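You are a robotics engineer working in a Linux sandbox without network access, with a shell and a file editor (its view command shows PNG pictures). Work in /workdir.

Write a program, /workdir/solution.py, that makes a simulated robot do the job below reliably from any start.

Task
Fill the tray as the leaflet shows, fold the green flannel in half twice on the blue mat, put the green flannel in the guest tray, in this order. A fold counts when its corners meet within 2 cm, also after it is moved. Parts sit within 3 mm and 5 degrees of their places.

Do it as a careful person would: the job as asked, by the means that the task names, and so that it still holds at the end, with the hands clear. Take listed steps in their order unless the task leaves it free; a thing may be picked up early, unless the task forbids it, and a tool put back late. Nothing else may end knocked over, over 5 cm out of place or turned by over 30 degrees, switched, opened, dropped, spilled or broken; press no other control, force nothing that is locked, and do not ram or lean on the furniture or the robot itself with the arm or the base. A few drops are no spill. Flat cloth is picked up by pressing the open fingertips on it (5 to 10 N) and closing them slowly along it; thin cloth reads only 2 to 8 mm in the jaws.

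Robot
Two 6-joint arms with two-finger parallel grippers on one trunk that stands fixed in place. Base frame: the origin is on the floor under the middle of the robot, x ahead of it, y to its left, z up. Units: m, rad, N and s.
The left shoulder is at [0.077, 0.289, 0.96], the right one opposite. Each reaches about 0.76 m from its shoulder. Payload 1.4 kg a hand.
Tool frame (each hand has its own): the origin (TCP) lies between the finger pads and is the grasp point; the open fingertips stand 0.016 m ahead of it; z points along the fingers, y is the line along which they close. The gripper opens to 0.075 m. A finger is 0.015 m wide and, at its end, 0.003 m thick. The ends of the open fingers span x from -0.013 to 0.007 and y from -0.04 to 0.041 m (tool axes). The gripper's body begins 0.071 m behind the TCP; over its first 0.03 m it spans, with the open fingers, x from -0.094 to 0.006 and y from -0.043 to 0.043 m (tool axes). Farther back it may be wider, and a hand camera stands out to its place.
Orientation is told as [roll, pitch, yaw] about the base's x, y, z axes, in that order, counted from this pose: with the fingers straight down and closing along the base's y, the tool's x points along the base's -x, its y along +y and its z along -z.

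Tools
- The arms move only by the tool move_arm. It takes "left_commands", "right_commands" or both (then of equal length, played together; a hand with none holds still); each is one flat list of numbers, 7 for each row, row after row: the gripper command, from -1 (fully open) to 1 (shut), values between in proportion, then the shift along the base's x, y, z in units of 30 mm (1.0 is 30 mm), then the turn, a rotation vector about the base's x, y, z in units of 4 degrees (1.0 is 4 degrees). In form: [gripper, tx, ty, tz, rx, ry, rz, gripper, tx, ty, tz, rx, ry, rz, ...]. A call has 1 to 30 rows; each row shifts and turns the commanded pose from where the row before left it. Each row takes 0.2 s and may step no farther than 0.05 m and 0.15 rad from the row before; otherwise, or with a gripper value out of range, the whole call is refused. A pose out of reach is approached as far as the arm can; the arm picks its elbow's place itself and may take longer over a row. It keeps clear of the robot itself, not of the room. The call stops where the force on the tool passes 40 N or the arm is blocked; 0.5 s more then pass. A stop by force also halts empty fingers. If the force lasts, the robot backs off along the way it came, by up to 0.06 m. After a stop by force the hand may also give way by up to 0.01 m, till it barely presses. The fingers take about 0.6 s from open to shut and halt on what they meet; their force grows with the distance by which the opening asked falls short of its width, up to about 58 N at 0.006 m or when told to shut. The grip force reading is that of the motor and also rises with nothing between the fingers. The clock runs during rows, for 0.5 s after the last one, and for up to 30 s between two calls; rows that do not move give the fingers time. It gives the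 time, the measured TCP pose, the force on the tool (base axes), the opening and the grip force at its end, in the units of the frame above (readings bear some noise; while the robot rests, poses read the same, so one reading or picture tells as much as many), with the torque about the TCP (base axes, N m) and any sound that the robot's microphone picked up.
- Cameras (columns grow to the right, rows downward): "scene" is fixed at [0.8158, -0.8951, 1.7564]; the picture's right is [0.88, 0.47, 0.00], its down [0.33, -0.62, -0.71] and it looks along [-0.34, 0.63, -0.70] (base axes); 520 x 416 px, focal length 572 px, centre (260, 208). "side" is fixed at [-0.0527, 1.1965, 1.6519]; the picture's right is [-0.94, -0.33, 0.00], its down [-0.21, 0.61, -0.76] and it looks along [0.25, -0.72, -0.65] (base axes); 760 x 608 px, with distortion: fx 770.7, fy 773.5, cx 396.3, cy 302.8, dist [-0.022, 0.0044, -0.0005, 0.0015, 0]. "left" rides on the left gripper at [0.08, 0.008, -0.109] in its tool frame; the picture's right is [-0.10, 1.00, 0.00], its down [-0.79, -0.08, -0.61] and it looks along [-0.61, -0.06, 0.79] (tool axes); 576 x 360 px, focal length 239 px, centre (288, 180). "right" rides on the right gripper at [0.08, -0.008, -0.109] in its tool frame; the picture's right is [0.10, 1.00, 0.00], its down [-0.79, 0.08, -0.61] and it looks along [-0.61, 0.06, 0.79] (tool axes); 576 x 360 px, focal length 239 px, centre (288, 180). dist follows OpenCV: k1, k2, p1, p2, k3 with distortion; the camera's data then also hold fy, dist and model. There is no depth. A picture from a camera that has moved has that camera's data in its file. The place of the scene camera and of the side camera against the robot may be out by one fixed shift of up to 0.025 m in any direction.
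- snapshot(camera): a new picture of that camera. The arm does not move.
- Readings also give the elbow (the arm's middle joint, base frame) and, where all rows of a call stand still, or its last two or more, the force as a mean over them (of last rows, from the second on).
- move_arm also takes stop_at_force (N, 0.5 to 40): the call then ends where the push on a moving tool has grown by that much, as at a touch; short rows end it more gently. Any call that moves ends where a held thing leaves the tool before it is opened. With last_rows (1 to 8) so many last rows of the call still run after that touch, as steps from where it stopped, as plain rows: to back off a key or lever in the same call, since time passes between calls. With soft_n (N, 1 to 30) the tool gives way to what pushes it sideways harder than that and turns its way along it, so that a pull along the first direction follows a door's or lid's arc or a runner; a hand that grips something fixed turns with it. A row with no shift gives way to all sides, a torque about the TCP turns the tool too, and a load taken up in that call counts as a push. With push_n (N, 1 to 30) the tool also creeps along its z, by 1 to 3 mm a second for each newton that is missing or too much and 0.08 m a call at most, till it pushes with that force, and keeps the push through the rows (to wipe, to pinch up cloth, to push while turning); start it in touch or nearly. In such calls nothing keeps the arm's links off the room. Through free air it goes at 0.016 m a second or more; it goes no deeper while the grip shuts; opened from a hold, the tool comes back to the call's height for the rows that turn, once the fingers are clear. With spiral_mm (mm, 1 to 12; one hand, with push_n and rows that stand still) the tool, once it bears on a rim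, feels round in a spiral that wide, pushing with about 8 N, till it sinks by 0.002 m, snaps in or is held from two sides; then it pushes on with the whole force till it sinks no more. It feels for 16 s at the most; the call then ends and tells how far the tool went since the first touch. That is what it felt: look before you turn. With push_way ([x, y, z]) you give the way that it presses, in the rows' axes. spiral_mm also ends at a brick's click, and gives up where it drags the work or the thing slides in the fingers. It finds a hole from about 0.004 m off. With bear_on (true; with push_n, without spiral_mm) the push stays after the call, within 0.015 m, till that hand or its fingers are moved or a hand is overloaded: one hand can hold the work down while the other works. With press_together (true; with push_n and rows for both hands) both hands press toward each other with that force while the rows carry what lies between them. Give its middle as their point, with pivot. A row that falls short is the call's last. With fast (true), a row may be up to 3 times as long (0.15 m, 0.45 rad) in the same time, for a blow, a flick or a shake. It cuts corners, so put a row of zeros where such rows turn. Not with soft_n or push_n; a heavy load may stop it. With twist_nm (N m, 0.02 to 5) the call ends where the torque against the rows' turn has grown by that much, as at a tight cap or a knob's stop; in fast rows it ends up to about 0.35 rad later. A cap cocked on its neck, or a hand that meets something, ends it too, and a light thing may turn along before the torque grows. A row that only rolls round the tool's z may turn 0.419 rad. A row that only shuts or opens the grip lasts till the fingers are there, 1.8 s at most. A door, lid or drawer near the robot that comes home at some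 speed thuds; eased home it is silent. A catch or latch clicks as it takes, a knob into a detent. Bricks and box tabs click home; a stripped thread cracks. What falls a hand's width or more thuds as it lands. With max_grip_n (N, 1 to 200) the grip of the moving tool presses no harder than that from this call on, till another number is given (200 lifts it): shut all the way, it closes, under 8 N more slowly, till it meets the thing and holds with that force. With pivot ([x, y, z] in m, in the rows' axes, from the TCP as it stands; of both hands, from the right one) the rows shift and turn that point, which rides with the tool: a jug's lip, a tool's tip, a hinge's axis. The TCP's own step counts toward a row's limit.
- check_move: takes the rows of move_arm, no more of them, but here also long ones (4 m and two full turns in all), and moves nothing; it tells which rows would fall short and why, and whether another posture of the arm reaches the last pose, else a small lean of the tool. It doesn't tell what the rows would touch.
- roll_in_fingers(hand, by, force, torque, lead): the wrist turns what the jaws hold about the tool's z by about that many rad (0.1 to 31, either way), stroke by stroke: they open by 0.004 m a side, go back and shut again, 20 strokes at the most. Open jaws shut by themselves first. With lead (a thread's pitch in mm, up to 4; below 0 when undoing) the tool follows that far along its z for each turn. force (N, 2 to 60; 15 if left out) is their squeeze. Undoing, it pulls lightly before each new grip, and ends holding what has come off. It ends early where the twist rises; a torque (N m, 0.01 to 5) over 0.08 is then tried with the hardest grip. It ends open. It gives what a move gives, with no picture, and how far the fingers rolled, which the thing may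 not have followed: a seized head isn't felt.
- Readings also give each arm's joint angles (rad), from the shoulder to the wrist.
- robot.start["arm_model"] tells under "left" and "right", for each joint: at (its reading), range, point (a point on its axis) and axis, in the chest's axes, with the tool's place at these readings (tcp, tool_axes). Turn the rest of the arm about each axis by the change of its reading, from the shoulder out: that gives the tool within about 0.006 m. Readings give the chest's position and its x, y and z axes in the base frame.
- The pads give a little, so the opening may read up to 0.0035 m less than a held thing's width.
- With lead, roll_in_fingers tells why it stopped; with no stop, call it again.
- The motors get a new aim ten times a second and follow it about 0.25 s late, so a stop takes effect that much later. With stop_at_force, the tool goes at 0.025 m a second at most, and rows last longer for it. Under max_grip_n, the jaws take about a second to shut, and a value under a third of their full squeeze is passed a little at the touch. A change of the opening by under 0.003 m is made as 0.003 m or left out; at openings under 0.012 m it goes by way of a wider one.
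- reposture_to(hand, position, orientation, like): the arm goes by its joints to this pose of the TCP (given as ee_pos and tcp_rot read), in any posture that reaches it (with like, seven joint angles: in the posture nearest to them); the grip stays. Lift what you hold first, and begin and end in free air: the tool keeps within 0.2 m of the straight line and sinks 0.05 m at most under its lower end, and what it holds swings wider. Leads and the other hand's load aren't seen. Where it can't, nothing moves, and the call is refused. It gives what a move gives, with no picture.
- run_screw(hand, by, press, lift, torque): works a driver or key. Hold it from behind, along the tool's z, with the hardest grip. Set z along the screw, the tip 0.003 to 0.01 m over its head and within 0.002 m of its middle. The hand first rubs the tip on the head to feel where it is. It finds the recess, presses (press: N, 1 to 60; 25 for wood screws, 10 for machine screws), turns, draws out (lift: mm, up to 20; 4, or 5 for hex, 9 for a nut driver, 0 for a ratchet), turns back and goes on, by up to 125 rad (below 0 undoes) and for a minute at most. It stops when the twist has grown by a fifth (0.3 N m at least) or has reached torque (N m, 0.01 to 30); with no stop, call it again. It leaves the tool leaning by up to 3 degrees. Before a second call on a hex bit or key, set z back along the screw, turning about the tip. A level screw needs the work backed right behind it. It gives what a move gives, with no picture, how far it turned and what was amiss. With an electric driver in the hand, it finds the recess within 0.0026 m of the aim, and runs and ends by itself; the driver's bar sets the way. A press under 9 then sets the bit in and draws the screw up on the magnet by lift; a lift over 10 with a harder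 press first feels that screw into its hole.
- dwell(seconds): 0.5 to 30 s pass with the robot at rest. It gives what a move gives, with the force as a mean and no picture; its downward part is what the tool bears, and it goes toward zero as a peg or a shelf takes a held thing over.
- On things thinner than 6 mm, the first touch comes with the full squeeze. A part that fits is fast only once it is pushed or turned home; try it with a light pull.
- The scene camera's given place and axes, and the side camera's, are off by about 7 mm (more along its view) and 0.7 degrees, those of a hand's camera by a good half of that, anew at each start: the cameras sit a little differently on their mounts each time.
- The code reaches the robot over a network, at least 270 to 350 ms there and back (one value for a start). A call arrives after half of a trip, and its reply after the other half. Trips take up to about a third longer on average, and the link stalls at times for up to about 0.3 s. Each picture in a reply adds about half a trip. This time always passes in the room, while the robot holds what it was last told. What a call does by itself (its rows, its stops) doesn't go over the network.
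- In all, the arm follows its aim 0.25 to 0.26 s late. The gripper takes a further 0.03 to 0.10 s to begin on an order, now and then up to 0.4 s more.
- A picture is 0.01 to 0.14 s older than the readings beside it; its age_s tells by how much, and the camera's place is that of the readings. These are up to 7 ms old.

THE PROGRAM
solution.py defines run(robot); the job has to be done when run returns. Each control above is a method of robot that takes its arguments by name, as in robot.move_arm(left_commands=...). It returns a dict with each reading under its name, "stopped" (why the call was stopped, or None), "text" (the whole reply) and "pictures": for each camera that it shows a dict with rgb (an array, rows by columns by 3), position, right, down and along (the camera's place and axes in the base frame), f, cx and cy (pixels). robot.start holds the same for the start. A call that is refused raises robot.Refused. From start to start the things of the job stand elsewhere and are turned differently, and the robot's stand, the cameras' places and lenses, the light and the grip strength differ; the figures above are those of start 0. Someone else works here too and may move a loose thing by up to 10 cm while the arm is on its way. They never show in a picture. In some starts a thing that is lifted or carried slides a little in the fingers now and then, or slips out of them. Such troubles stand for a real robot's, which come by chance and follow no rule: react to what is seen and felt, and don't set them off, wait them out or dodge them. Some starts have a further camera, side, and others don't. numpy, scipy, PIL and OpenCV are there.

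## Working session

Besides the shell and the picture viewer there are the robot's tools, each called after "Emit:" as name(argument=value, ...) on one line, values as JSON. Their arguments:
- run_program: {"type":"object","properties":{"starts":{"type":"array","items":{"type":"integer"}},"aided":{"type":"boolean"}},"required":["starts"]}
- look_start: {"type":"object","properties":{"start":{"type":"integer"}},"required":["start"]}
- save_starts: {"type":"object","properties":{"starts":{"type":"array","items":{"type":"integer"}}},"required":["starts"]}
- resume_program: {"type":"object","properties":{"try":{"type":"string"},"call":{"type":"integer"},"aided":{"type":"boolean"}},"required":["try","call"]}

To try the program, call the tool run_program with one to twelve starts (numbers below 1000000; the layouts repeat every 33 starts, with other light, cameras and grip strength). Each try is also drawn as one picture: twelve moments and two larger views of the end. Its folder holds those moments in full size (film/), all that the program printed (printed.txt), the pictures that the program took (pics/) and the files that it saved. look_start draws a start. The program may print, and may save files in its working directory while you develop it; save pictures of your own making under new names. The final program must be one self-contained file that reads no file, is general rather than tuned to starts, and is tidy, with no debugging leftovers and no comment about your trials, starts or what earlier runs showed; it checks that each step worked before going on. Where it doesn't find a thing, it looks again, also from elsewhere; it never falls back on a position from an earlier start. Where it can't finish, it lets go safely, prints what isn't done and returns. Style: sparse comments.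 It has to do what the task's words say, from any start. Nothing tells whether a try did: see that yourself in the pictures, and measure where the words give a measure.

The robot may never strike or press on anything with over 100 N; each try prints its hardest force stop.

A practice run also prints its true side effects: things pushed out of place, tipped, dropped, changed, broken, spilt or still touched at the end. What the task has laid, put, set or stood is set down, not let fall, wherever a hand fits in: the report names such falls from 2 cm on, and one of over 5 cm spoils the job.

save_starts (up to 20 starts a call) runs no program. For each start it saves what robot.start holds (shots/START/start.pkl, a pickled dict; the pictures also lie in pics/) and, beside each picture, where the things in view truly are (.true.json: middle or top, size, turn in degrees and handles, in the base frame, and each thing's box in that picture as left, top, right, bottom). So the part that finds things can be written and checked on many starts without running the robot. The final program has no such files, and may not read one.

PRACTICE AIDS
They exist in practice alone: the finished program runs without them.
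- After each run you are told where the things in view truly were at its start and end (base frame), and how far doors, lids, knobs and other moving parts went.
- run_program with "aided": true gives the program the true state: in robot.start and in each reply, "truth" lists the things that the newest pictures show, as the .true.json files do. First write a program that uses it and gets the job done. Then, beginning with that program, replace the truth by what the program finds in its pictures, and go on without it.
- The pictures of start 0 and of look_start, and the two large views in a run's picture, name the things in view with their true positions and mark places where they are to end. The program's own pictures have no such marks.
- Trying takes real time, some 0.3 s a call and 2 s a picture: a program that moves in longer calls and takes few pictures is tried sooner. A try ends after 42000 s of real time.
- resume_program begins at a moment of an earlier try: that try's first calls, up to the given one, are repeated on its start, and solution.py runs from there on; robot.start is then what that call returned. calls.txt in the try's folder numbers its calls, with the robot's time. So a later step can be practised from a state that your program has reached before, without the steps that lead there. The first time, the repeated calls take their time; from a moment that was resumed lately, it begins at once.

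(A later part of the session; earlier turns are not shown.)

```bash
cd /workdir && cat src/rig.py src/setup.py
```

```text
# ---------------------------------------------------------------- room to move

def box_distance(points, pose, half):
    d = np.abs((points - pose[0]) @ pose[1]) - half
    return norm(np.maximum(d, 0)) + np.minimum(d.max(-1), 0)


@functools.lru_cache(None)
def hand_balls(hand, opening):
    """The hand as balls (x, y, z, radius) in the tool's frame."""
    balls = []
    for z in (0.016, 0.012, 0.007, 0.0, -0.008, -0.016, -0.025, -0.033, -0.04, -0.048, -0.06, -0.07):
        far, thick = (np.interp(-z, -FINGER[:, 0], FINGER[:, k]) for k in (1, 2))
        for x in np.linspace(far, FINGER_NEAR, 2 + int(-far / 0.009)):
            balls += [(x, side * (opening / 2 + y), z, 0.0) for side in (-1, 1) for y in (0, thick)]
    balls += [(x, y, z, 0.008) for x in np.linspace(-0.087, -0.002, 6) for y in np.linspace(-0.04, 0.04, 6) for z in (-0.066, -0.082)]
    balls += [(-0.044, 0, z, 0.035) for z in (-0.11, -0.14, -0.17)]
    balls += [(x, 0.006 * SIDE[hand], -0.117, 0.01) for x in (0.0, 0.015, 0.03, 0.045, 0.06)]
    return np.array(balls + [(0.085, 0.008 * SIDE[hand], -0.117, 0.024)])


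def link_balls(hand, q):
    shoulder, elbow, wrist, centre = chain(hand, q)[1][1:5]
    balls = [np.r_[a + (b - a) * s, 0.04] for a, b in ((shoulder, elbow), (elbow, wrist)) for s in (0.4, 0.6, 0.8, 1.0)]
    return np.array(balls + [np.r_[wrist, 0.05], np.r_[centre, 0.05]])


BULKY_HAND = np.array([[-0.044, 0, -0.12, 0.04], [-0.044, 0, -0.07, 0.068], [-0.02, 0.025, -0.03, 0.035], [-0.02, -0.025, -0.03, 0.035],
                       [0, 0, 0, 0.025], [0.085, 0, -0.117, 0.034], [0.035, 0, -0.117, 0.025]])


def moved_balls(pose, balls):
    return np.c_[carry(pose, balls[:, :3]), balls[:, 3]]


PLATE = (np.array([0.0375, 0.0, 0.87]), np.eye(3)), np.array([0.1175, 0.42, 0.027])


def robot_distance(points):
    d = box_distance(points, *PLATE) - 0.008
    for hand in SIDE:
        d = np.minimum(d, norm(points - arm_base(hand) + [0, 0, 0.02]) - 0.07)
    return d


def tray_distance(points, tray):
    local = (points - at(tray, TABLE)) @ rz(tray[2])
    xy, z = local[..., :2], local[..., 2]
    d = box_distance(local, (np.zeros(3), np.eye(3)), np.r_[TRAY_HALF, TRAY_HIGH])
    return np.maximum(d, np.minimum(BAY_HALF - np.abs(xy - BAY).max(-1), z - BAY_FLOOR))


def floor_at(xy, tray):
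    """The height of table or tray at these places."""
    local = (xy - tray[:2]) @ rz(tray[2])[:2, :2]
    return TABLE + np.where(np.all(np.abs(local - BAY) < BAY_HALF, -1), BAY_FLOOR, TRAY_HIGH) * np.all(np.abs(local) < TRAY_HALF, -1)


def leaflet_distance(points, tray):
    x, y, z = np.moveaxis((points - at(tray, TABLE)) @ rz(tray[2]), -1, 0)
    foot = np.interp(y, (-0.25, -0.2), (0.32, 0.24))
    return np.maximum(np.maximum(0.83 * (foot - x) + 0.56 * z, y - 0.23), z - 0.27)


def laundry_distance(points, mat):
    x, y, z = np.moveaxis((points - at(mat, TABLE)) @ rz(mat[2]), -1, 0)
    return np.maximum(z - 0.06, np.minimum(0.28 - y, np.maximum(0.2 - x, -y)))


# ---------------------------------------------------------------- the robot

PARKED = {hand: (np.array([0.24, 0.56 * SIDE[hand], 0.99]), tool_rot(0.9 * SIDE[hand], 0.2)) for hand in SIDE}


def spline(waypoints, lengths, pace):
    """Rows along a chain of legs, gentle at both ends; a leg is a function of its share."""
    ends = np.cumsum(lengths)
    total = max(ends[-1], 1e-6)
    count = max(2, int(np.ceil(total / pace + min(2.0, total / pace * 2))))
    speed = np.minimum(np.minimum(np.arange(count) + 0.5, np.arange(count)[::-1] + 0.3) / 2, 1)
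    out = []
    for s in np.cumsum(speed) / speed.sum() * total:
        k = min(np.searchsorted(ends, s), len(ends) - 1)
        out.append(waypoints[k](1 - (ends[k] - s) / max(lengths[k], 1e-9)))
    return out


def stride(a, b):
    d = gap(a, b)
    return max(norm(d[:3]), 0.3 * norm(d[3:]))


class Arm:
    def __init__(self, hand, reading):
        self.hand = hand
        self.flaws = FLAW_MEAN
        self.sense, self.drift = np.zeros(6), np.zeros(6)
        self.q = None
        self.hear(reading)
        self.aim, self.unsure = self.read, True
        self.load = np.zeros((0, 4))
        self.grip = 1 - 2 * min(self.opening / JAW, 1)
        self.given_mount = compose(invert(self.read), View(reading['pictures'][hand]).given)
        self.mount, self.mounts_read = self.given_mount, 1

    def hear(self, reading):
        get = lambda name: np.array(reading[f'{self.hand}_{name}'], float)
        q = np.delete(get('joint angles'), 2)
        if self.q is not None:
            self.sense = np.clip(self.sense + (q - self.q) / 0.003 * (np.abs(q - self.q) > 0.0025), -1, 1)
        self.q = q
        self.read = get('ee_pos'), Rot.from_euler('xyz', get('tcp_rot')).as_matrix() @ DOWN
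        self.opening, self.force = float(get('opening')), get('contact_force')

    @property
    def pose(self):
        return nudged(flawed(self.hand, self.flaws, self.read, self.q, self.sense)[0], self.drift)

    def pose_at(self, q):
        return flawed(self.hand, self.flaws, fk(self.hand, q), q, np.zeros(6))[0]

    def joints_for(self, pose):
        return joints_for(self.hand, self.flaws, pose)

    def reaches(self, pose, margin=0.03):
        return slack(self.joints_for(pose)) > margin

    def command_for(self, pose):
        if not self.reaches(pose, -0.02):
            pose = self.leaning(pose, most=0.2, margin=-0.02)
        if pose is None:
            raise Trouble(f'the {self.hand} arm does not reach there')
        return fk(self.hand, self.joints_for(pose))

    def aimed_joints(self):
        q = ik(self.hand, self.aim)
        return self.q if q is None else q

    def aimed(self):
        return self.pose_at(self.aimed_joints())

    def give(self, pose):
        """How far the fingertips yield upward per newton."""
        tool, points, axes = chain(self.hand, self.joints_for(pose))
        return (cross(axes, tip_of(tool) - points)[:, 2] ** 2 / JOINT_STIFFNESS).sum()

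    def leaning(self, pose, toward=None, most=1.8, margin=0.04, least=0.0):
        """The pose, leant outward about its fingertips as far as it takes to reach it; None if that does not help."""
        way = rz(facing(self.hand, pose[0]) if toward is None else toward)
        for lean in np.arange(least, most, 0.025):
            leant = tip_pose(tip_of(pose), way @ ry(-lean) @ way.T @ pose[1])
            if self.reaches(leant, margin):
                return leant
        return None


class Rig:
    def __init__(self, robot):
        self.robot = robot
        self.arms = {hand: Arm(hand, robot.start) for hand in SIDE}
        self.cameras = [name for name in ('scene', 'side') if name in robot.start['pictures']]
        self.world = None
        self.things = []
        self.lowest, self.heap = TABLE, 0.0
        self.casts = {}
        self.stopped = None

    def call(self, control, **arguments):
        reply = getattr(self.robot, control)(**arguments)
        for arm in self.arms.values():
            arm.hear(reply)
        self.stopped = reply['stopped']
        return reply

    def send(self, commands, grips=None, rest=0, **options):
        """Play commanded poses, hand by hand; true if the call was not stopped."""
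        count = max(len(poses) for poses in commands.values()) + rest
        rows = {}
        for hand, poses in commands.items():
            arm = self.arms[hand]
            poses = [arm.aim] + list(poses)
            poses += poses[-1:] * (count + 1 - len(poses))
            grip = np.broadcast_to((grips or {}).get(hand, arm.grip), count)
            rows[hand] = np.c_[grip, [gap(b, a) for a, b in zip(poses, poses[1:])]]
            arm.aim, arm.grip = poses[-1], float(grip[-1])
        parts = np.max([np.maximum(norm(r[:, 1:4]) / 0.049, norm(r[:, 4:]) / 0.147) for r in rows.values()], 0).astype(int) + 1
        count = parts.sum()
        for hand, r in rows.items():
            rows[hand] = np.repeat(np.c_[r[:, 0], r[:, 1:] / parts[:, None] / np.repeat([0.03, np.radians(4)], 3)], parts, 0)
        for k in range(0, count, 30):
            reply = self.call('move_arm', **{f'{hand}_commands': r[k:k + 30].ravel().tolist() for hand, r in rows.items()}, **options)
            lost = self.stopped or 'out of reach' in reply['text']
            if lost or 'push_n' in options:
                for hand in rows:
                    self.arms[hand].aim, self.arms[hand].unsure = self.arms[hand].read, not self.stopped
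            if lost:
                return False
        return True

    def follow(self, paths, pace=0.04, grips=None, rest=0, **options):
        """Move the hands together along straight legs through true poses."""
        chains = {hand: [self.arms[hand].aimed()] + list(poses) for hand, poses in paths.items()}
        legs = range(max(map(len, chains.values())) - 1)
        lengths = [max(stride(c[k], c[k + 1]) for c in chains.values()) for k in legs]
        rows = spline([lambda s, k=k: {hand: between(c[k], c[k + 1], s) for hand, c in chains.items()} for k in legs], lengths, pace)
        return self.send({hand: [self.arms[hand].command_for(row[hand]) for row in rows] for hand in paths}, grips, rest, **options)

    def line(self, arm, *poses, pace=0.03, opening=None, **options):
        grips = None if opening is None else {arm.hand: 1 - 2 * opening / JAW}
        return self.follow({arm.hand: poses}, pace, grips, **options)

    def swing(self, arm, joints, pace=0.04, opening=None, **options):
        """Move through joint postures."""
        if arm.unsure:
            self.anchor(arm)
        arm.drift = np.zeros(6)
        qs = [arm.aimed_joints()] + list(joints)
        dense = [a + (b - a) * s for a, b in zip(qs, qs[1:]) for s in np.linspace(0, 1, 8, endpoint=False)] + qs[-1:]
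        poses = [fk(arm.hand, q) for q in dense]
        legs = [lambda s, a=a, b=b: fk(arm.hand, a + (b - a) * s) for a, b in zip(dense, dense[1:])]
        rows = spline(legs, [stride(a, b) for a, b in zip(poses, poses[1:])], pace)
        return self.send({arm.hand: rows}, None if opening is None else {arm.hand: 1 - 2 * opening / JAW}, **options)

    def anchor(self, arm):
        """Make the commanded pose a known one."""
        p, R = arm.aim = arm.read
        arm.unsure = False
        try:
            self.call('reposture_to', hand=arm.hand, position=p.tolist(), orientation=Rot.from_matrix(R @ DOWN).as_euler('xyz').tolist())
        except self.robot.Refused:
            pass

    def clearance(self, arm, qs, opening=None, floor=None, ignore=(), load=True):
        """The least room that arm, hand and load have in these postures."""
        shape = hand_balls(arm.hand, round(max(arm.opening, 0) if opening is None else opening, 3))
        shape = np.vstack([shape, arm.load]) if load else shape
        hand = np.vstack([moved_balls(arm.pose_at(q), shape) for q in qs])
        links = np.vstack([link_balls(arm.hand, q) for q in qs])
        balls = np.vstack([hand, links])
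        points, tray = balls[:, :3], self.world.tray
        rooms = [tray_distance(points, tray), leaflet_distance(points, tray), laundry_distance(points, self.world.mat)]
        rooms += [thing.distance(points) for thing in self.things if thing not in ignore and thing.base is not arm]
        other = next(a for a in self.arms.values() if a is not arm)
        other_links = link_balls(other.hand, other.q)
        rooms += [norm(points - b[:3]) - b[3] - 0.02 for b in np.vstack([moved_balls(other.pose, BULKY_HAND), other_links])]
        rooms.append(points[:, 2] - (self.lowest if floor is None else floor))
        if self.heap:
            rooms.append(box_distance(points, flat_pose(self.world.mat), np.r_[MAT_HALF - 0.02, self.heap]))
        apart = norm(links[:, None, :3] - other_links[:, :3]).min() - 0.17
        return min((np.min(rooms, 0) - balls[:, 3]).min(), (robot_distance(hand[:, :3]) - hand[:, 3]).min(), apart)

    def way(self, arm, start, goal, opening=None):
        """Postures that lead from one to the other with room to spare, or None."""
        wanted = min(0.025, self.clearance(arm, [start], opening), self.clearance(arm, [goal], opening)) - 0.003

        def raised(q, z, inward):
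            p, R = arm.pose_at(q)
            p = at(p[:2] + inward * unit(arm_base(arm.hand)[:2] - p[:2]), max(p[2], TABLE + z))
            pose = arm.leaning((p, R), most=1.0)
            return pose and arm.joints_for(pose)

        routes = [[]]
        for inward, z in itertools.product((0, 0.06, -0.06), (0.1, 0.14, 0.18, 0.24, 0.3)):
            a, b = raised(start, z, inward), raised(goal, z, inward)
            routes += [[a], [b], [a, b]]
        for route in routes:
            if any(q is None for q in route):
                continue
            qs = [start] + route + [goal]
            steps = [max(2, int(stride(fk(arm.hand, a), fk(arm.hand, b)) / 0.015)) for a, b in zip(qs, qs[1:])]
            dense = [a + (b - a) * s for a, b, n in zip(qs, qs[1:], steps) for s in np.arange(1, n + 1) / n]
            if all(self.clearance(arm, dense[k::3], opening) > wanted for k in range(min(3, len(dense)))):
                return qs[1:]
        return None

    def travel(self, arm, pose, opening=None, pace=0.042, **options):
        goal = arm.joints_for(pose)
        if slack(goal) < 0:
            raise Trouble(f'the {arm.hand} arm does not reach there')
        widest = max(arm.opening, opening or 0)
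        route = self.way(arm, arm.aimed_joints(), goal, widest)
        if route is None:
            raise Trouble(f'no free way for the {arm.hand} arm')
        return self.swing(arm, route, pace, opening, **options)

    def park(self, arm):
        return self.travel(arm, PARKED[arm.hand])

    def jaws(self, arm, opening, rows=1, **options):
        grips = np.linspace(arm.grip, 1 - 2 * opening / JAW, rows + 1)[1:]
        return self.send({arm.hand: [arm.aim] * rows}, {arm.hand: grips}, **options)

    def picture(self, camera):
        view = View(self.robot.snapshot(camera=camera)['pictures'][camera])
        view.camera = camera
        if camera in self.arms:
            arm = self.arms[camera]
            arm.mounts_read += 1
            arm.given_mount = between(arm.given_mount, compose(invert(arm.read), view.given), 1 / arm.mounts_read)
            view.hand, view.opening = camera, arm.opening
            view.state = compose(view.given, invert(arm.given_mount)), arm.q, arm.sense
        return view

    def place_view(self, view):
        arm = self.arms[view.hand]
        view.mount = arm.mount
        view.mask_gripper(arm.mount, view.opening)
        free = view.free.copy()
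        view.tray_met = self.world.sight(view, [solid for thing in self.things for solid in thing.solids()])
        view.tool = compose(view.pose, invert(arm.mount))
        self.balance(view)
        view.free = free
        for each in self.arms.values():
            each.flaws = self.world.flaws(each.hand)
        arm.drift = np.zeros(6)
        arm.drift = gap(view.tool, arm.pose)
        return view

    def balance(self, view):
        """Take out the camera's colour cast, as judged by the mat."""
        logs = np.log(cv2.GaussianBlur(view.colour, (0, 0), 0.8))
        hues = logs[..., 1:2] - logs[..., ::2]
        spots = np.array(list(itertools.product(np.linspace(-0.95, 0.95, 40), repeat=2))) * MAT_HALF
        spots = carry(flat_pose(self.world.mat), np.c_[spots, np.zeros(len(spots))])
        uv = view.project(spots[view.local(spots)[:, 2] > 0.05])
        found = sample(hues, np.vstack([uv[view.sees(uv)], [0, 0]]))[:-1]
        found = found[found[:, 0] - found[:, 1] > 0.2]
        casts = self.casts.setdefault(view.camera, [])
        if len(found) > 150:
            casts.append(np.median(found, 0) - MAT_HUES)
        view.hues = hues - (np.median(casts, 0) if casts else np.zeros(2)).astype(np.float32)

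    def look(self, arm):
        return self.place_view(self.picture(arm.hand))

    def inspect(self, arm, target, distance, leans=(0.0, 1.2), swerves=(0, 0.5, -0.5), spin=0.0, opening=JAW):
        """Look at a place from as steeply above as the arm can."""
        for lean, swerve in itertools.product(np.arange(*leans, 0.1), swerves):
            pose = watching(arm.hand, target, distance, lean, spin, swerve)
            q = arm.joints_for(pose)
            if slack(q) > 0.05 and self.clearance(arm, [q], opening) > 0.02:
                self.travel(arm, pose, opening)
                return self.look(arm)
        raise Trouble(f'the {arm.hand} hand finds no place to look from')


def facing(hand, point):
    return bearing(point[:2] - arm_base(hand)[:2])


def watching(hand, target, distance, lean, spin=0.0, swerve=0.0, off_axis=0.33):
    """The tool pose whose camera sees the target from that far, in the clear part of its picture."""
    R = tool_rot(facing(hand, target) + swerve, lean, spin)
    return target - R @ (np.array([0.08, 0, -0.109]) + distance * np.array([-np.sin(off_axis), 0, np.cos(off_axis)])), R


# ---------------------------------------------------------------- getting the bearings

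def get_bearings(rig):
    """Find mat and tray, and learn from them where the hands and their cameras truly are."""
    for hand, arm in rig.arms.items():
        rig.swing(arm, [ik(hand, PARKED[hand])], opening=JAW)
    views = [rig.picture(camera) for camera in rig.cameras]
    scans = [(scan_table(v, False, (0.45, 0.0), (0.25, 0.3)), scan_table(v, True, (0.47, 0.35), (0.25, 0.4))) for v in views]
    (tray, _), (mat, _) = max(scans, key=lambda scan: scan[0][1] + scan[1][1])
    rig.world = World(tray, mat)
    for hand, arm in rig.arms.items():
        for k, (offset, distance, lean, spin, swerve) in enumerate((((0.0, 0.06), 0.36, 0.15, 0, 0), ((0.03, 0.0), 0.3, 0.2, 0.9, -0.3),
                                                                    ((0.0, 0.05), 0.3, 0.2, -0.9, 0.3), ((0.06, 0.0), 0.27, 0.55, 0, 0))):
            for more in np.arange(0, 0.6, 0.1):
                pose = watching(hand, at(rig.world.tray[:2] + offset, TABLE + 0.02), distance, lean + more, spin, swerve)
                pose[0][2] = max(pose[0][2], 0.9)
                if arm.reaches(pose, 0.08):
                    break
            rig.swing(arm, [arm.joints_for(pose)], rest=1)
            view = rig.picture(hand)
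            if k == 0:
                arm.mount = fit_mount([view, View(rig.robot.start['pictures'][hand])], arm.given_mount)
            rig.place_view(view)
        stretched = np.array([-SIDE[hand] * facing(hand, rig.world.tray) - 0.25, 0.95, 0.6, 1.43, np.pi / 2, 0.0])
        rig.swing(arm, [stretched], rest=1)
        rig.look(arm)
        rig.swing(arm, [ik(hand, PARKED[hand])])
    return views
```

```bash
cd /workdir && cat src/cloth.py
```

```text
# ---------------------------------------------------------------- handling the flannel

ACROSS = np.pi / 2
AHEAD, LEFT = np.array([1.0, 0.0]), np.array([0.0, 1.0])
LEAST_LEAN = {'left': 0.0, 'right': 0.35}


class Flannel:
    def __init__(self, rig):
        self.rig = rig
        self.left, self.right = rig.arms['left'], rig.arms['right']
        self.mat_corner = rig.world.mat[:2] - MAT_HALF
        self.station = self.choose_station()
        self.picks = 0

    def choose_station(self):
        """Where the near right corner is to lie: well on the mat, yet within the right arm's reach."""
        for share in np.linspace(1, 0, 11):
            roomy = np.maximum(self.mat_corner + [0.06, 0.052], [0.295, 0.15])
            tight = np.maximum(self.mat_corner + [0.02, 0.012], [0.295, 0.1])
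            spot = tight + share * (roomy - tight)
            if self.pinch_pose(self.right, spot + 0.03, ACROSS, most=0.62):
                break
        return spot

    def floor(self, xy):
        """The height of what the flannel lies on."""
        local = (xy - self.rig.world.tray[:2]) @ rz(self.rig.world.tray[2])[:2, :2]
        if np.any(np.abs(local) > TRAY_HALF):
            return TABLE
        return TABLE + (BAY_FLOOR if np.all(np.abs(local - BAY) < BAY_HALF) else TRAY_HIGH)

    def pinch_pose(self, arm, xy, heading, top=0.005, most=0.77, roll=0.0, width=0.06):
        xy = xy - 0.007 * towards(heading) * (arm is self.right)
        pose = arm.leaning(tip_pose(at(xy, self.floor(xy) + top), rz(heading) @ rx(-roll) @ DOWN), heading, most, 0.06, LEAST_LEAN[arm.hand])
        if pose and arm.reaches(shifted(pose, 0.03 * UP), 0.02) and self.rig.clearance(arm, [arm.joints_for(pose)], width, floor=0) > 0.003:
            return pose
        return None

    def pinch_along(self, arm, xy, way, top=0.005, stray=0.9):
        """A pose that closes as nearly along that way as the arm can, or None."""
        for off in sorted(np.linspace(-stray, stray, 13), key=abs):
            for heading in sorted(wrap(bearing(way) + off + np.array([ACROSS, -ACROSS])), key=lambda h: abs(wrap(h - 1.0))):
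                pose = self.pinch_pose(arm, xy, heading, top)
                if pose:
                    return pose
        return None

    def hold(self, arm, tip, heading, toward=None):
        for back in np.arange(0, 1, 0.05) * np.sign(heading - facing(arm.hand, tip)):
            pose = arm.leaning(tip_pose(tip, tool_rot(heading - back, 0)), toward, least=LEAST_LEAN[arm.hand])
            if pose:
                return pose
        raise Trouble(f'the {arm.hand} arm cannot hold the flannel there')

    def rolled(self, arm, tip, heading, roll):
        """A pose that leans across the pinched ridge."""
        pose = arm.leaning(tip_pose(tip, rz(heading) @ rx(-roll) @ DOWN), heading, least=LEAST_LEAN[arm.hand])
        if pose is None:
            raise Trouble(f'the {arm.hand} arm cannot hold the flannel there')
        return pose

    @staticmethod
    def holds(arm):
        return arm.grip > 0.99 and 0.0007 < arm.opening < 0.035

    def check_hold(self, *arms):
        if not all(map(self.holds, arms)):
            raise Trouble('the flannel is not in the fingers')

    def hover(self, arm, pose, width):
        if pose is None:
            raise Trouble(f'the {arm.hand} hand cannot pinch the flannel where it lies')
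        self.rig.travel(arm, arm.leaning(shifted(pose, 0.07 * UP)) or pose, opening=width)

    def pinch(self, poses, force=7.0, shift=np.zeros(3)):
        """From hovering, press the open fingertips on the cloth and close them slowly."""
        rig = self.rig
        rig.follow({arm.hand: [shifted(pose, 0.03 * UP), shifted(pose, 0.014 * UP)] for arm, pose in poses.items()}, 0.02)
        presses = {arm: 0.7 * at(pose[0] - arm.pose[0], 0) - (0.003 + force * arm.give(pose)) * UP for arm, pose in poses.items()}
        rig.follow({arm.hand: [shifted(pose, presses[arm])] for arm, pose in poses.items()}, 0.01, rest=1)
        if not self.jaws(poses, 0, 10, shift):
            self.jaws(poses, 0, 1)
        rig.follow({arm.hand: [shifted(pose, shift + 0.012 * UP)] for arm, pose in poses.items()}, 0.02)
        self.check_hold(*poses)

    def take(self, arm, pose, width, **options):
        self.hover(arm, pose, width)
        self.pinch({arm: pose}, **options)

    def jaws(self, arms, width, rows, shift=np.zeros(3)):
        return self.rig.send({arm.hand: [shifted(arm.aim, shift * (k + 1) / rows) for k in range(rows)] for arm in arms},
                             {arm.hand: np.linspace(arm.grip, 1 - 2 * width / JAW, rows + 1)[1:] for arm in arms})

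    def move(self, tips, headings=None, pace=0.03, toward=None, **options):
        """Take the fingertips through these points, leaning as little as they may; headings are those at the end."""
        chains = {arm: np.array([tip_of(arm.aimed())] + list(points)) for arm, points in tips.items()}
        counts = np.maximum(1, np.ceil(np.max([norm(np.diff(c, axis=0)) for c in chains.values()], 0) / 0.03)).astype(int)
        paths = {}
        for arm, points in chains.items():
            R = arm.aimed()[1]
            upright = turn(cross(R[:, 2], -UP) * np.arccos(min(-R[2, 2], 1)) / max(norm(R[:2, 2]), 1e-9)) @ R
            first = bearing(-upright[:, 0])
            steps = [a + (b - a) * (k + 1) / n for a, b, n in zip(points, points[1:], counts) for k in range(n)]
            turns = np.linspace(first, (headings or {}).get(arm, first), len(steps) + 1)[1:]
            off = turn_vec(R @ self.hold(arm, points[0], first, toward)[1].T)
            paths[arm.hand] = []
            for k, (tip, heading) in enumerate(zip(steps, turns)):
                pose = self.hold(arm, tip, heading, toward)
                eased = tip_pose(tip, turn(off * max(0, 1 - (k + 1) / 4)) @ pose[1])
                paths[arm.hand].append(eased if arm.reaches(eased, 0.01) else pose)
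        return self.rig.follow(paths, pace, **options)

    def carry(self, tips, *arguments, **options):
        arrived = self.move(tips, *arguments, **options)
        self.check_hold(*tips)
        if not arrived:
            raise Trouble('the hands were stopped with the flannel')

    def let_go(self, *arms, width=0.05):
        self.jaws(arms, width, 4)
        self.move({arm: [tip_of(arm.aimed()) + 0.07 * UP] for arm in arms}, pace=0.025)

    def survey(self, height=0.005, rows=None):
        """The flannel's outline, looked at from more places if part of it is out of sight."""
        def from_above(y):
            tip = [max(self.mat_corner[0] + 0.08, 0.3), y, TABLE + 0.26]
            self.rig.travel(self.left, self.hold(self.left, tip, ACROSS), opening=JAW)
            return self.rig.look(self.left)

        views = [from_above(y) for y in (self.mat_corner[1] + 0.06, self.station[1] + 0.21)] if rows is None else list(map(from_above, rows))
        outline = Outline(self.rig.world, views, height)
        if rows is None and (not outline.found or outline.hidden.mean() > 0.15):
            views += [from_above(self.mat_corner[1] + y) for y in (0.42, -0.13)]
            outline = Outline(self.rig.world, views, height)
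        if not outline.found:
            raise Trouble('the flannel is not to be seen')
        return outline

    def both(self, path, span, headings=None, origin=None, **options):
        """Carry both hands side by side; the path gives how far ahead of the station and how high."""
        x, y = self.station + [0, 0.02] if origin is None else origin
        self.carry({arm: [[x + ahead, y + aside, TABLE + z] for ahead, z in path]
                    for arm, aside in ((self.right, 0), (self.left, span))}, headings, **options)

    # ---- spreading

    def pick(self, outline, top_layer):
        """Pinch the flannel a hand's width from a corner or lobe: by its rim, or its top layer alone."""
        reach = norm(outline.points - outline.centre)
        lobes = np.flatnonzero(reach == ndimage.maximum_filter1d(reach, 61, mode='wrap'))
        lobes = [corner.index for corner in outline.corners() if corner.square] + list(lobes[np.argsort(-reach[lobes])])
        spots = [(k + way * 38) % len(reach) for k in lobes for way in (1, -1)]
        self.picks += 1
        for k in np.roll(spots, -(self.picks // 2 % 4)):
            spot = outline.points[k] - (0.04 if top_layer else 0.016) * outline.normals[k]
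            pose = self.pinch_along(self.left, spot, outline.normals[k], 0.011 if top_layer else 0.008, 0.5)
            if pose:
                return self.take(self.left, pose, 0.058)
        raise Trouble('the flannel lies out of reach')

    def hanging_length(self):
        """How far the flannel hangs below the left fingertips, as the right hand's camera sees it."""
        arm, tip = self.right, tip_of(self.left.pose)
        way = unit(tip[:2] - arm_base('right')[:2] + [0.25, 0])
        self.rig.travel(arm, tip_pose(at(tip[:2] - 0.27 * way, TABLE + 0.27), tool_rot(bearing(way), 0.95)), opening=JAW)
        view = self.rig.look(arm)
        self.rig.park(arm)
        side = left_of(unit(tip[:2] - view.pose[0][:2]))
        drops, offsets = np.arange(0, 0.5, 0.003), np.arange(-0.13, 0.13, 0.003)
        cloth = cloth_map([view], tip - drops[:, None, None] * UP + offsets[:, None] * at(side, 0))[0]
        rows = np.flatnonzero(main_patch(cloth).sum(1))
        if len(rows) < 20 or drops[rows[0]] > 0.2:
            raise Trouble('the flannel does not hang from the hand')
        return drops[rows[-1]] + 0.01

    def draw_out(self, start, way, length, drawn, heading=0.3):
        """Bring the hanging flannel down so that it trails behind the left hand."""
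        self.carry({self.left: [at(start - 0.045 * way, TABLE + length + 0.05)]}, {self.left: heading}, rest=2)
        path = [(0.06, 0.03), (drawn + 0.07, drawn)]
        self.carry({self.left: [at(start + along * way, TABLE + length - down) for along, down in path]}, pace=0.025)

    def take_tail(self, length):
        """Trail the lowest corner onto the mat by the station and pinch it there with the right hand."""
        way, arm = towards(0.75), self.right
        start = self.station + [0.0, -0.05]
        for landing, heading in enumerate((0.3, 1.5, -0.7, 0.3)):
            self.draw_out(start, way, length, 0.17, heading)
            for _ in range(3):
                outline = Outline(self.rig.world, [self.rig.inspect(arm, at(self.station - 0.03 * LEFT, TABLE), 0.24)], near=self.station)
                if not outline.found:
                    raise Trouble('the lowest corner is not to be seen')
                tip, inward, clean = outline.tail(-way)
                poses = [self.pinch_along(arm, tip + 0.022 * inward + more * way, inward, stray=0.75) for more in np.arange(0, 0.1, 0.015)]
                note('tail', self, tip - self.station, inward, clean, ''.join(str(int(bool(p))) for p in poses))
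                if not any(poses) or not (clean or landing > 1):
                    break
                if poses[0]:
                    return self.take(arm, poses[0], 0.058)
                more = 0.015 * (np.flatnonzero([bool(pose) for pose in poses])[:3].mean() + 0.5)
                self.carry({self.left: [tip_of(self.left.aimed()) + at(more * way, 0)]}, pace=0.02)
            self.rig.park(arm)
            self.carry({self.left: [at(start + 0.12 * way, TABLE + length + 0.04)]})
            start = np.maximum(start + 0.7 * np.clip(self.station - tip, -0.06, 0.06), [0.27, self.mat_corner[1] - 0.09])
        raise Trouble('the lowest corner did not come within reach')

    def trail(self, span, heading=ACROSS):
        """Let the cloth hang from both hands, then draw it onto the mat so that its lowest part stays behind."""
        self.both([(0.08, 0.35), (-0.03, 0.33)], span, {self.left: ACROSS, self.right: heading}, rest=2)
        self.both([(-0.025, 0.3), (0.04, 0.263), (0.19, 0.115)], span, pace=0.025)

    def put_down(self, span):
        for ahead in np.arange(0.2, 0.1, -0.02):
            pose = self.hold(self.right, at(self.station + [ahead, 0.02], TABLE + 0.022), ACROSS)
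            if self.rig.clearance(self.right, [self.right.joints_for(pose)], 0.05, floor=0) > 0.012:
                break
        self.both([(ahead, 0.022)], span, {self.right: ACROSS})
        self.let_go(self.left, self.right)
        self.rig.park(self.right)

    def take_apex(self):
        """Change the left hand's grip to the corner that has trailed behind."""
        left = self.left
        self.carry({left: [at(tip_of(left.aimed())[:2] + [0.05, -0.02], TABLE + 0.015)]})
        self.let_go(left)
        tip, inward, clean = self.survey(rows=[self.station[1] + 0.1]).tail(-AHEAD)
        note('apex', self, tip - self.station, inward, clean)
        self.take(left, self.pinch_along(left, tip + 0.022 * inward, inward), 0.058)

    def spread(self, outline, top_layer):
        """Get two neighbouring corners into the hands and lay the flannel out by them."""
        left = self.left
        self.pick(outline, top_layer)
        self.carry({left: [tip_of(left.aimed()) + 0.1 * UP, at(tip_of(left.aimed()), TABLE + 0.33),
                           at(self.station + [0.04, 0.06], TABLE + 0.47)]}, {left: 0.3}, rest=2)
        length = self.hanging_length()
        note('length', self, length, top_layer)
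        if length < 0.285:
            raise Trouble('no corner hangs clear')
        self.take_tail(length)
        note('tail taken', self)
        self.trail(max(length - 0.06, 0.245))
        self.take_apex()
        note('apex taken', self)
        self.trail(0.245, 0.4)
        self.put_down(0.245)

    def recover(self):
        """Lay down whatever is held, on the mat, and clear the hands."""
        left, right = self.left, self.right
        with contextlib.suppress(Trouble):
            if self.holds(left) and self.holds(right):
                span = np.clip(norm(tip_of(left.pose) - tip_of(right.pose)), 0.245, 0.34)
                self.trail(span)
                self.put_down(span)
            elif self.holds(right):
                self.free_hand(left)
                self.rig.park(left)
                self.carry({right: [at(self.station + [0.08, 0.1], TABLE + 0.33), at(self.station + [0.03, 0.03], TABLE + 0.025)]})
            elif self.holds(left):
                self.free_hand(right)
                self.rig.park(right)
                self.carry({left: [at(tip_of(left.aimed()), max(tip_of(left.aimed())[2], TABLE + 0.3))]})
                self.draw_out(self.station + [0.02, 0.02], towards(1.0), 0.29, 0.265)
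        for arm in (right, left):
            with contextlib.suppress(Trouble):
                self.free_hand(arm)
        self.rig.park(right)

    def free_hand(self, arm):
        if arm.grip > -0.3 or tip_of(arm.pose)[2] < TABLE + 0.06:
            self.let_go(arm)

    # ---- folding

    def take_near_corners(self, ends):
        """Pinch both near corners, closing across the near edge; gives the span between the hands."""
        along = unit(ends[1] - ends[0])
        ahead = -left_of(along)
        insets = {self.right: 0.018 * ahead + 0.013 * along, self.left: 0.018 * ahead - 0.013 * along}
        poses = {}
        for (arm, inset), end in zip(insets.items(), ends):
            poses[arm] = self.pinch_along(arm, end + inset, ahead, stray=0.36)
            self.hover(arm, poses[arm], 0.055)
        for (arm, inset), end in zip(insets.items(), ends):
            corner = Outline(self.rig.world, [self.rig.look(arm)], near=end).corner_near(end, inset, 0.015)
            poses[arm] = corner and self.pinch_along(arm, corner.tip + inset, ahead, stray=0.36) or poses[arm]
        self.pinch(poses)
        return SHEET - 0.031

    def laid_corners(self, spots, within):
        """Each hand's camera finds the corner that lies below its own."""
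        corners = [Outline(self.rig.world, [self.rig.look(arm)], near=spot).corner_near(spot, AHEAD + side * LEFT, within)
                   for arm, spot, side in zip((self.right, self.left), spots, (1, -1))]
        note('laid', self, [c and c.tip for c in corners])
        if None in corners or abs(norm(corners[0].tip - corners[1].tip) - SHEET) > 0.015:
            return None
        return np.array([c.tip for c in corners])

    def fold_once(self, ends):
        """Lift the near edge, lay the far half down first, and bring the held corners back onto the others."""
        span = self.take_near_corners(ends)
        note('near taken', self)
        origin = np.array([max(self.mat_corner[0] + 0.045, 0.29), self.station[1] + 0.025])
        headings = {self.left: ACROSS, self.right: ACROSS}
        self.both([(0.08, 0.12)], span, headings, origin)
        for _ in range(3):
            self.both([(0.08, 0.32), (-0.03, 0.32)], span, headings, origin, rest=4)
            self.both([(-0.03, 0.29), (0.03, 0.264), (0.18, 0.119), (0.1, 0.09)], span, headings, origin, pace=0.025)
            below = self.laid_corners(origin + [[-0.005, -0.015], [-0.005, span + 0.014]], 0.05)
            if below is not None and abs(below[0, 0] - below[1, 0]) < 0.025:
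                break
        else:
            raise Trouble('the lower half does not lie flat')
        along = unit(below[1] - below[0])
        ahead = -left_of(along)
        spots = below + TUNE['x'] * ahead + np.outer([0.013 + TUNE['yr'], -0.013 + TUNE['yl']], along)
        arms = self.right, self.left

        def glide(*path):
            self.rig.follow({arm.hand: [self.rolled(arm, at(spot + more * ahead, TABLE + z), bearing(along), 0.55) for more, z in path]
                             for arm, spot in zip(arms, spots)}, 0.015)

        glide((0.015, 0.045), (0, 0.02))
        self.check_hold(*arms)
        note('down', self, [tip_of(arm.pose) - at(spot, TABLE) for arm, spot in zip(arms, spots)])
        self.jaws(arms, 0.022, 4)
        glide((-0.035, 0.028), (-0.04, 0.046))
        self.move({arm: [at(tip_of(arm.aimed()), TABLE + 0.09)] for arm in arms})
        return below

    def fold_again(self, quad):
        """Turn the strip's left end over onto its right end."""
        left, rig = self.left, self.rig
        ahead = unit(quad[1] - quad[0] + quad[2] - quad[3])
        along = unit(quad[0] - quad[3])
        heading = bearing(left_of(along))
        spot = quad[3] + 0.07 * unit(quad[2] - quad[3]) + TUNE['in2'] * along
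        self.take(left, self.pinch_pose(left, spot, heading), TUNE['w2'], shift=at(TUNE['sh2'] * along, 0))
        note('end taken', self)

        def held(point, z, roll):
            return self.rolled(left, at(point, TABLE + z), heading, -roll)

        rig.line(left, *[held(spot + y * along, z, roll) for y, z, roll in ((TUNE['sh2'], 0.025, 0), (0.04, 0.065, 0.2), (0.08, 0.1, 0.5))], pace=0.02)
        self.check_hold(left)
        view = rig.inspect(self.right, at(quad[0] + 0.03 * ahead, TABLE), 0.25)
        rig.park(self.right)
        corner = self.follow_corner(view, quad[0], -along, ahead)
        note('still corner', self, corner, corner - quad[0])
        end = corner + 0.07 * left_of(along) - TUNE['y2'] * along
        path = ((-0.107, 0.115, 0.8), (-0.052, 0.095, 1.0), (-0.012, 0.06, 1.05), (0, 0.036, 1.05))
        rig.line(left, *[held(end + y * along, z, roll) for y, z, roll in path], pace=0.018)
        self.check_hold(left)
        note('down2', self, tip_of(left.pose) - at(end, TABLE))
        self.jaws([left], 0.035, 4)
        rig.line(left, held(end + 0.028 * along, 0.036, 0.95), held(end + 0.062 * along, 0.045, 0.85), pace=0.01)
        rig.line(left, held(end + 0.07 * along, 0.11, 0.4), pace=0.02)

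    def follow_corner(self, view, corner, along, ahead):
        """Where the two edges that met near this corner meet now."""
        outline = Outline(self.rig.world, [view], 0.008, near=corner)
        points = outline.points - corner if outline.found else np.zeros((0, 2))
        u, v = points @ along, points @ ahead
        ends, sides = u[(u < 0.04) & (v > 0.015) & (v < 0.06)], v[(v < 0.03) & (u > 0.03) & (u < 0.08)]
        if min(len(ends), len(sides)) < 10:
            raise Trouble('the strip has shifted')
        return corner + np.median(ends) * along + np.median(sides) * ahead

    def stow(self, quad):
        """Lift the folded flannel by its spine and lay it in the tray's bay."""
        left = self.left
        ahead = unit(quad[2] - quad[3])
        outward = left_of(ahead)
        spot = (quad[2] + quad[3]) / 2 - 0.025 * outward
        pose = self.pinch_pose(left, spot, bearing(ahead), 0.011, roll=0.2)
        self.take(left, pose, JAW, force=8.0, shift=at(-TUNE['sh3'] * outward, 0))
        note('spine taken', self)
        self.carry({left: [at(spot - along * outward, TABLE + z) for along, z in ((TUNE['sh3'], 0.045), (0.06, 0.12), (0.08, 0.18))]}, pace=0.02)
        tray = self.rig.world.tray
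        path = ((-0.085, 0.18), (-0.085, 0.14), (-0.04, 0.122), (0.02, 0.07), (0.05, 0.03))
        points = carry(flat_pose(tray), [(BAY[0], TUNE['flip'] * y, z) for y, z in path])
        self.carry({left: points[:1]}, {left: tray[2]}, pace=0.025, toward=tray[2] - ACROSS, rest=2)
        note('over bay', self)
        self.carry({left: points[1:]}, pace=0.015, toward=tray[2] - ACROSS)
        self.let_go(left, width=0.06)
```

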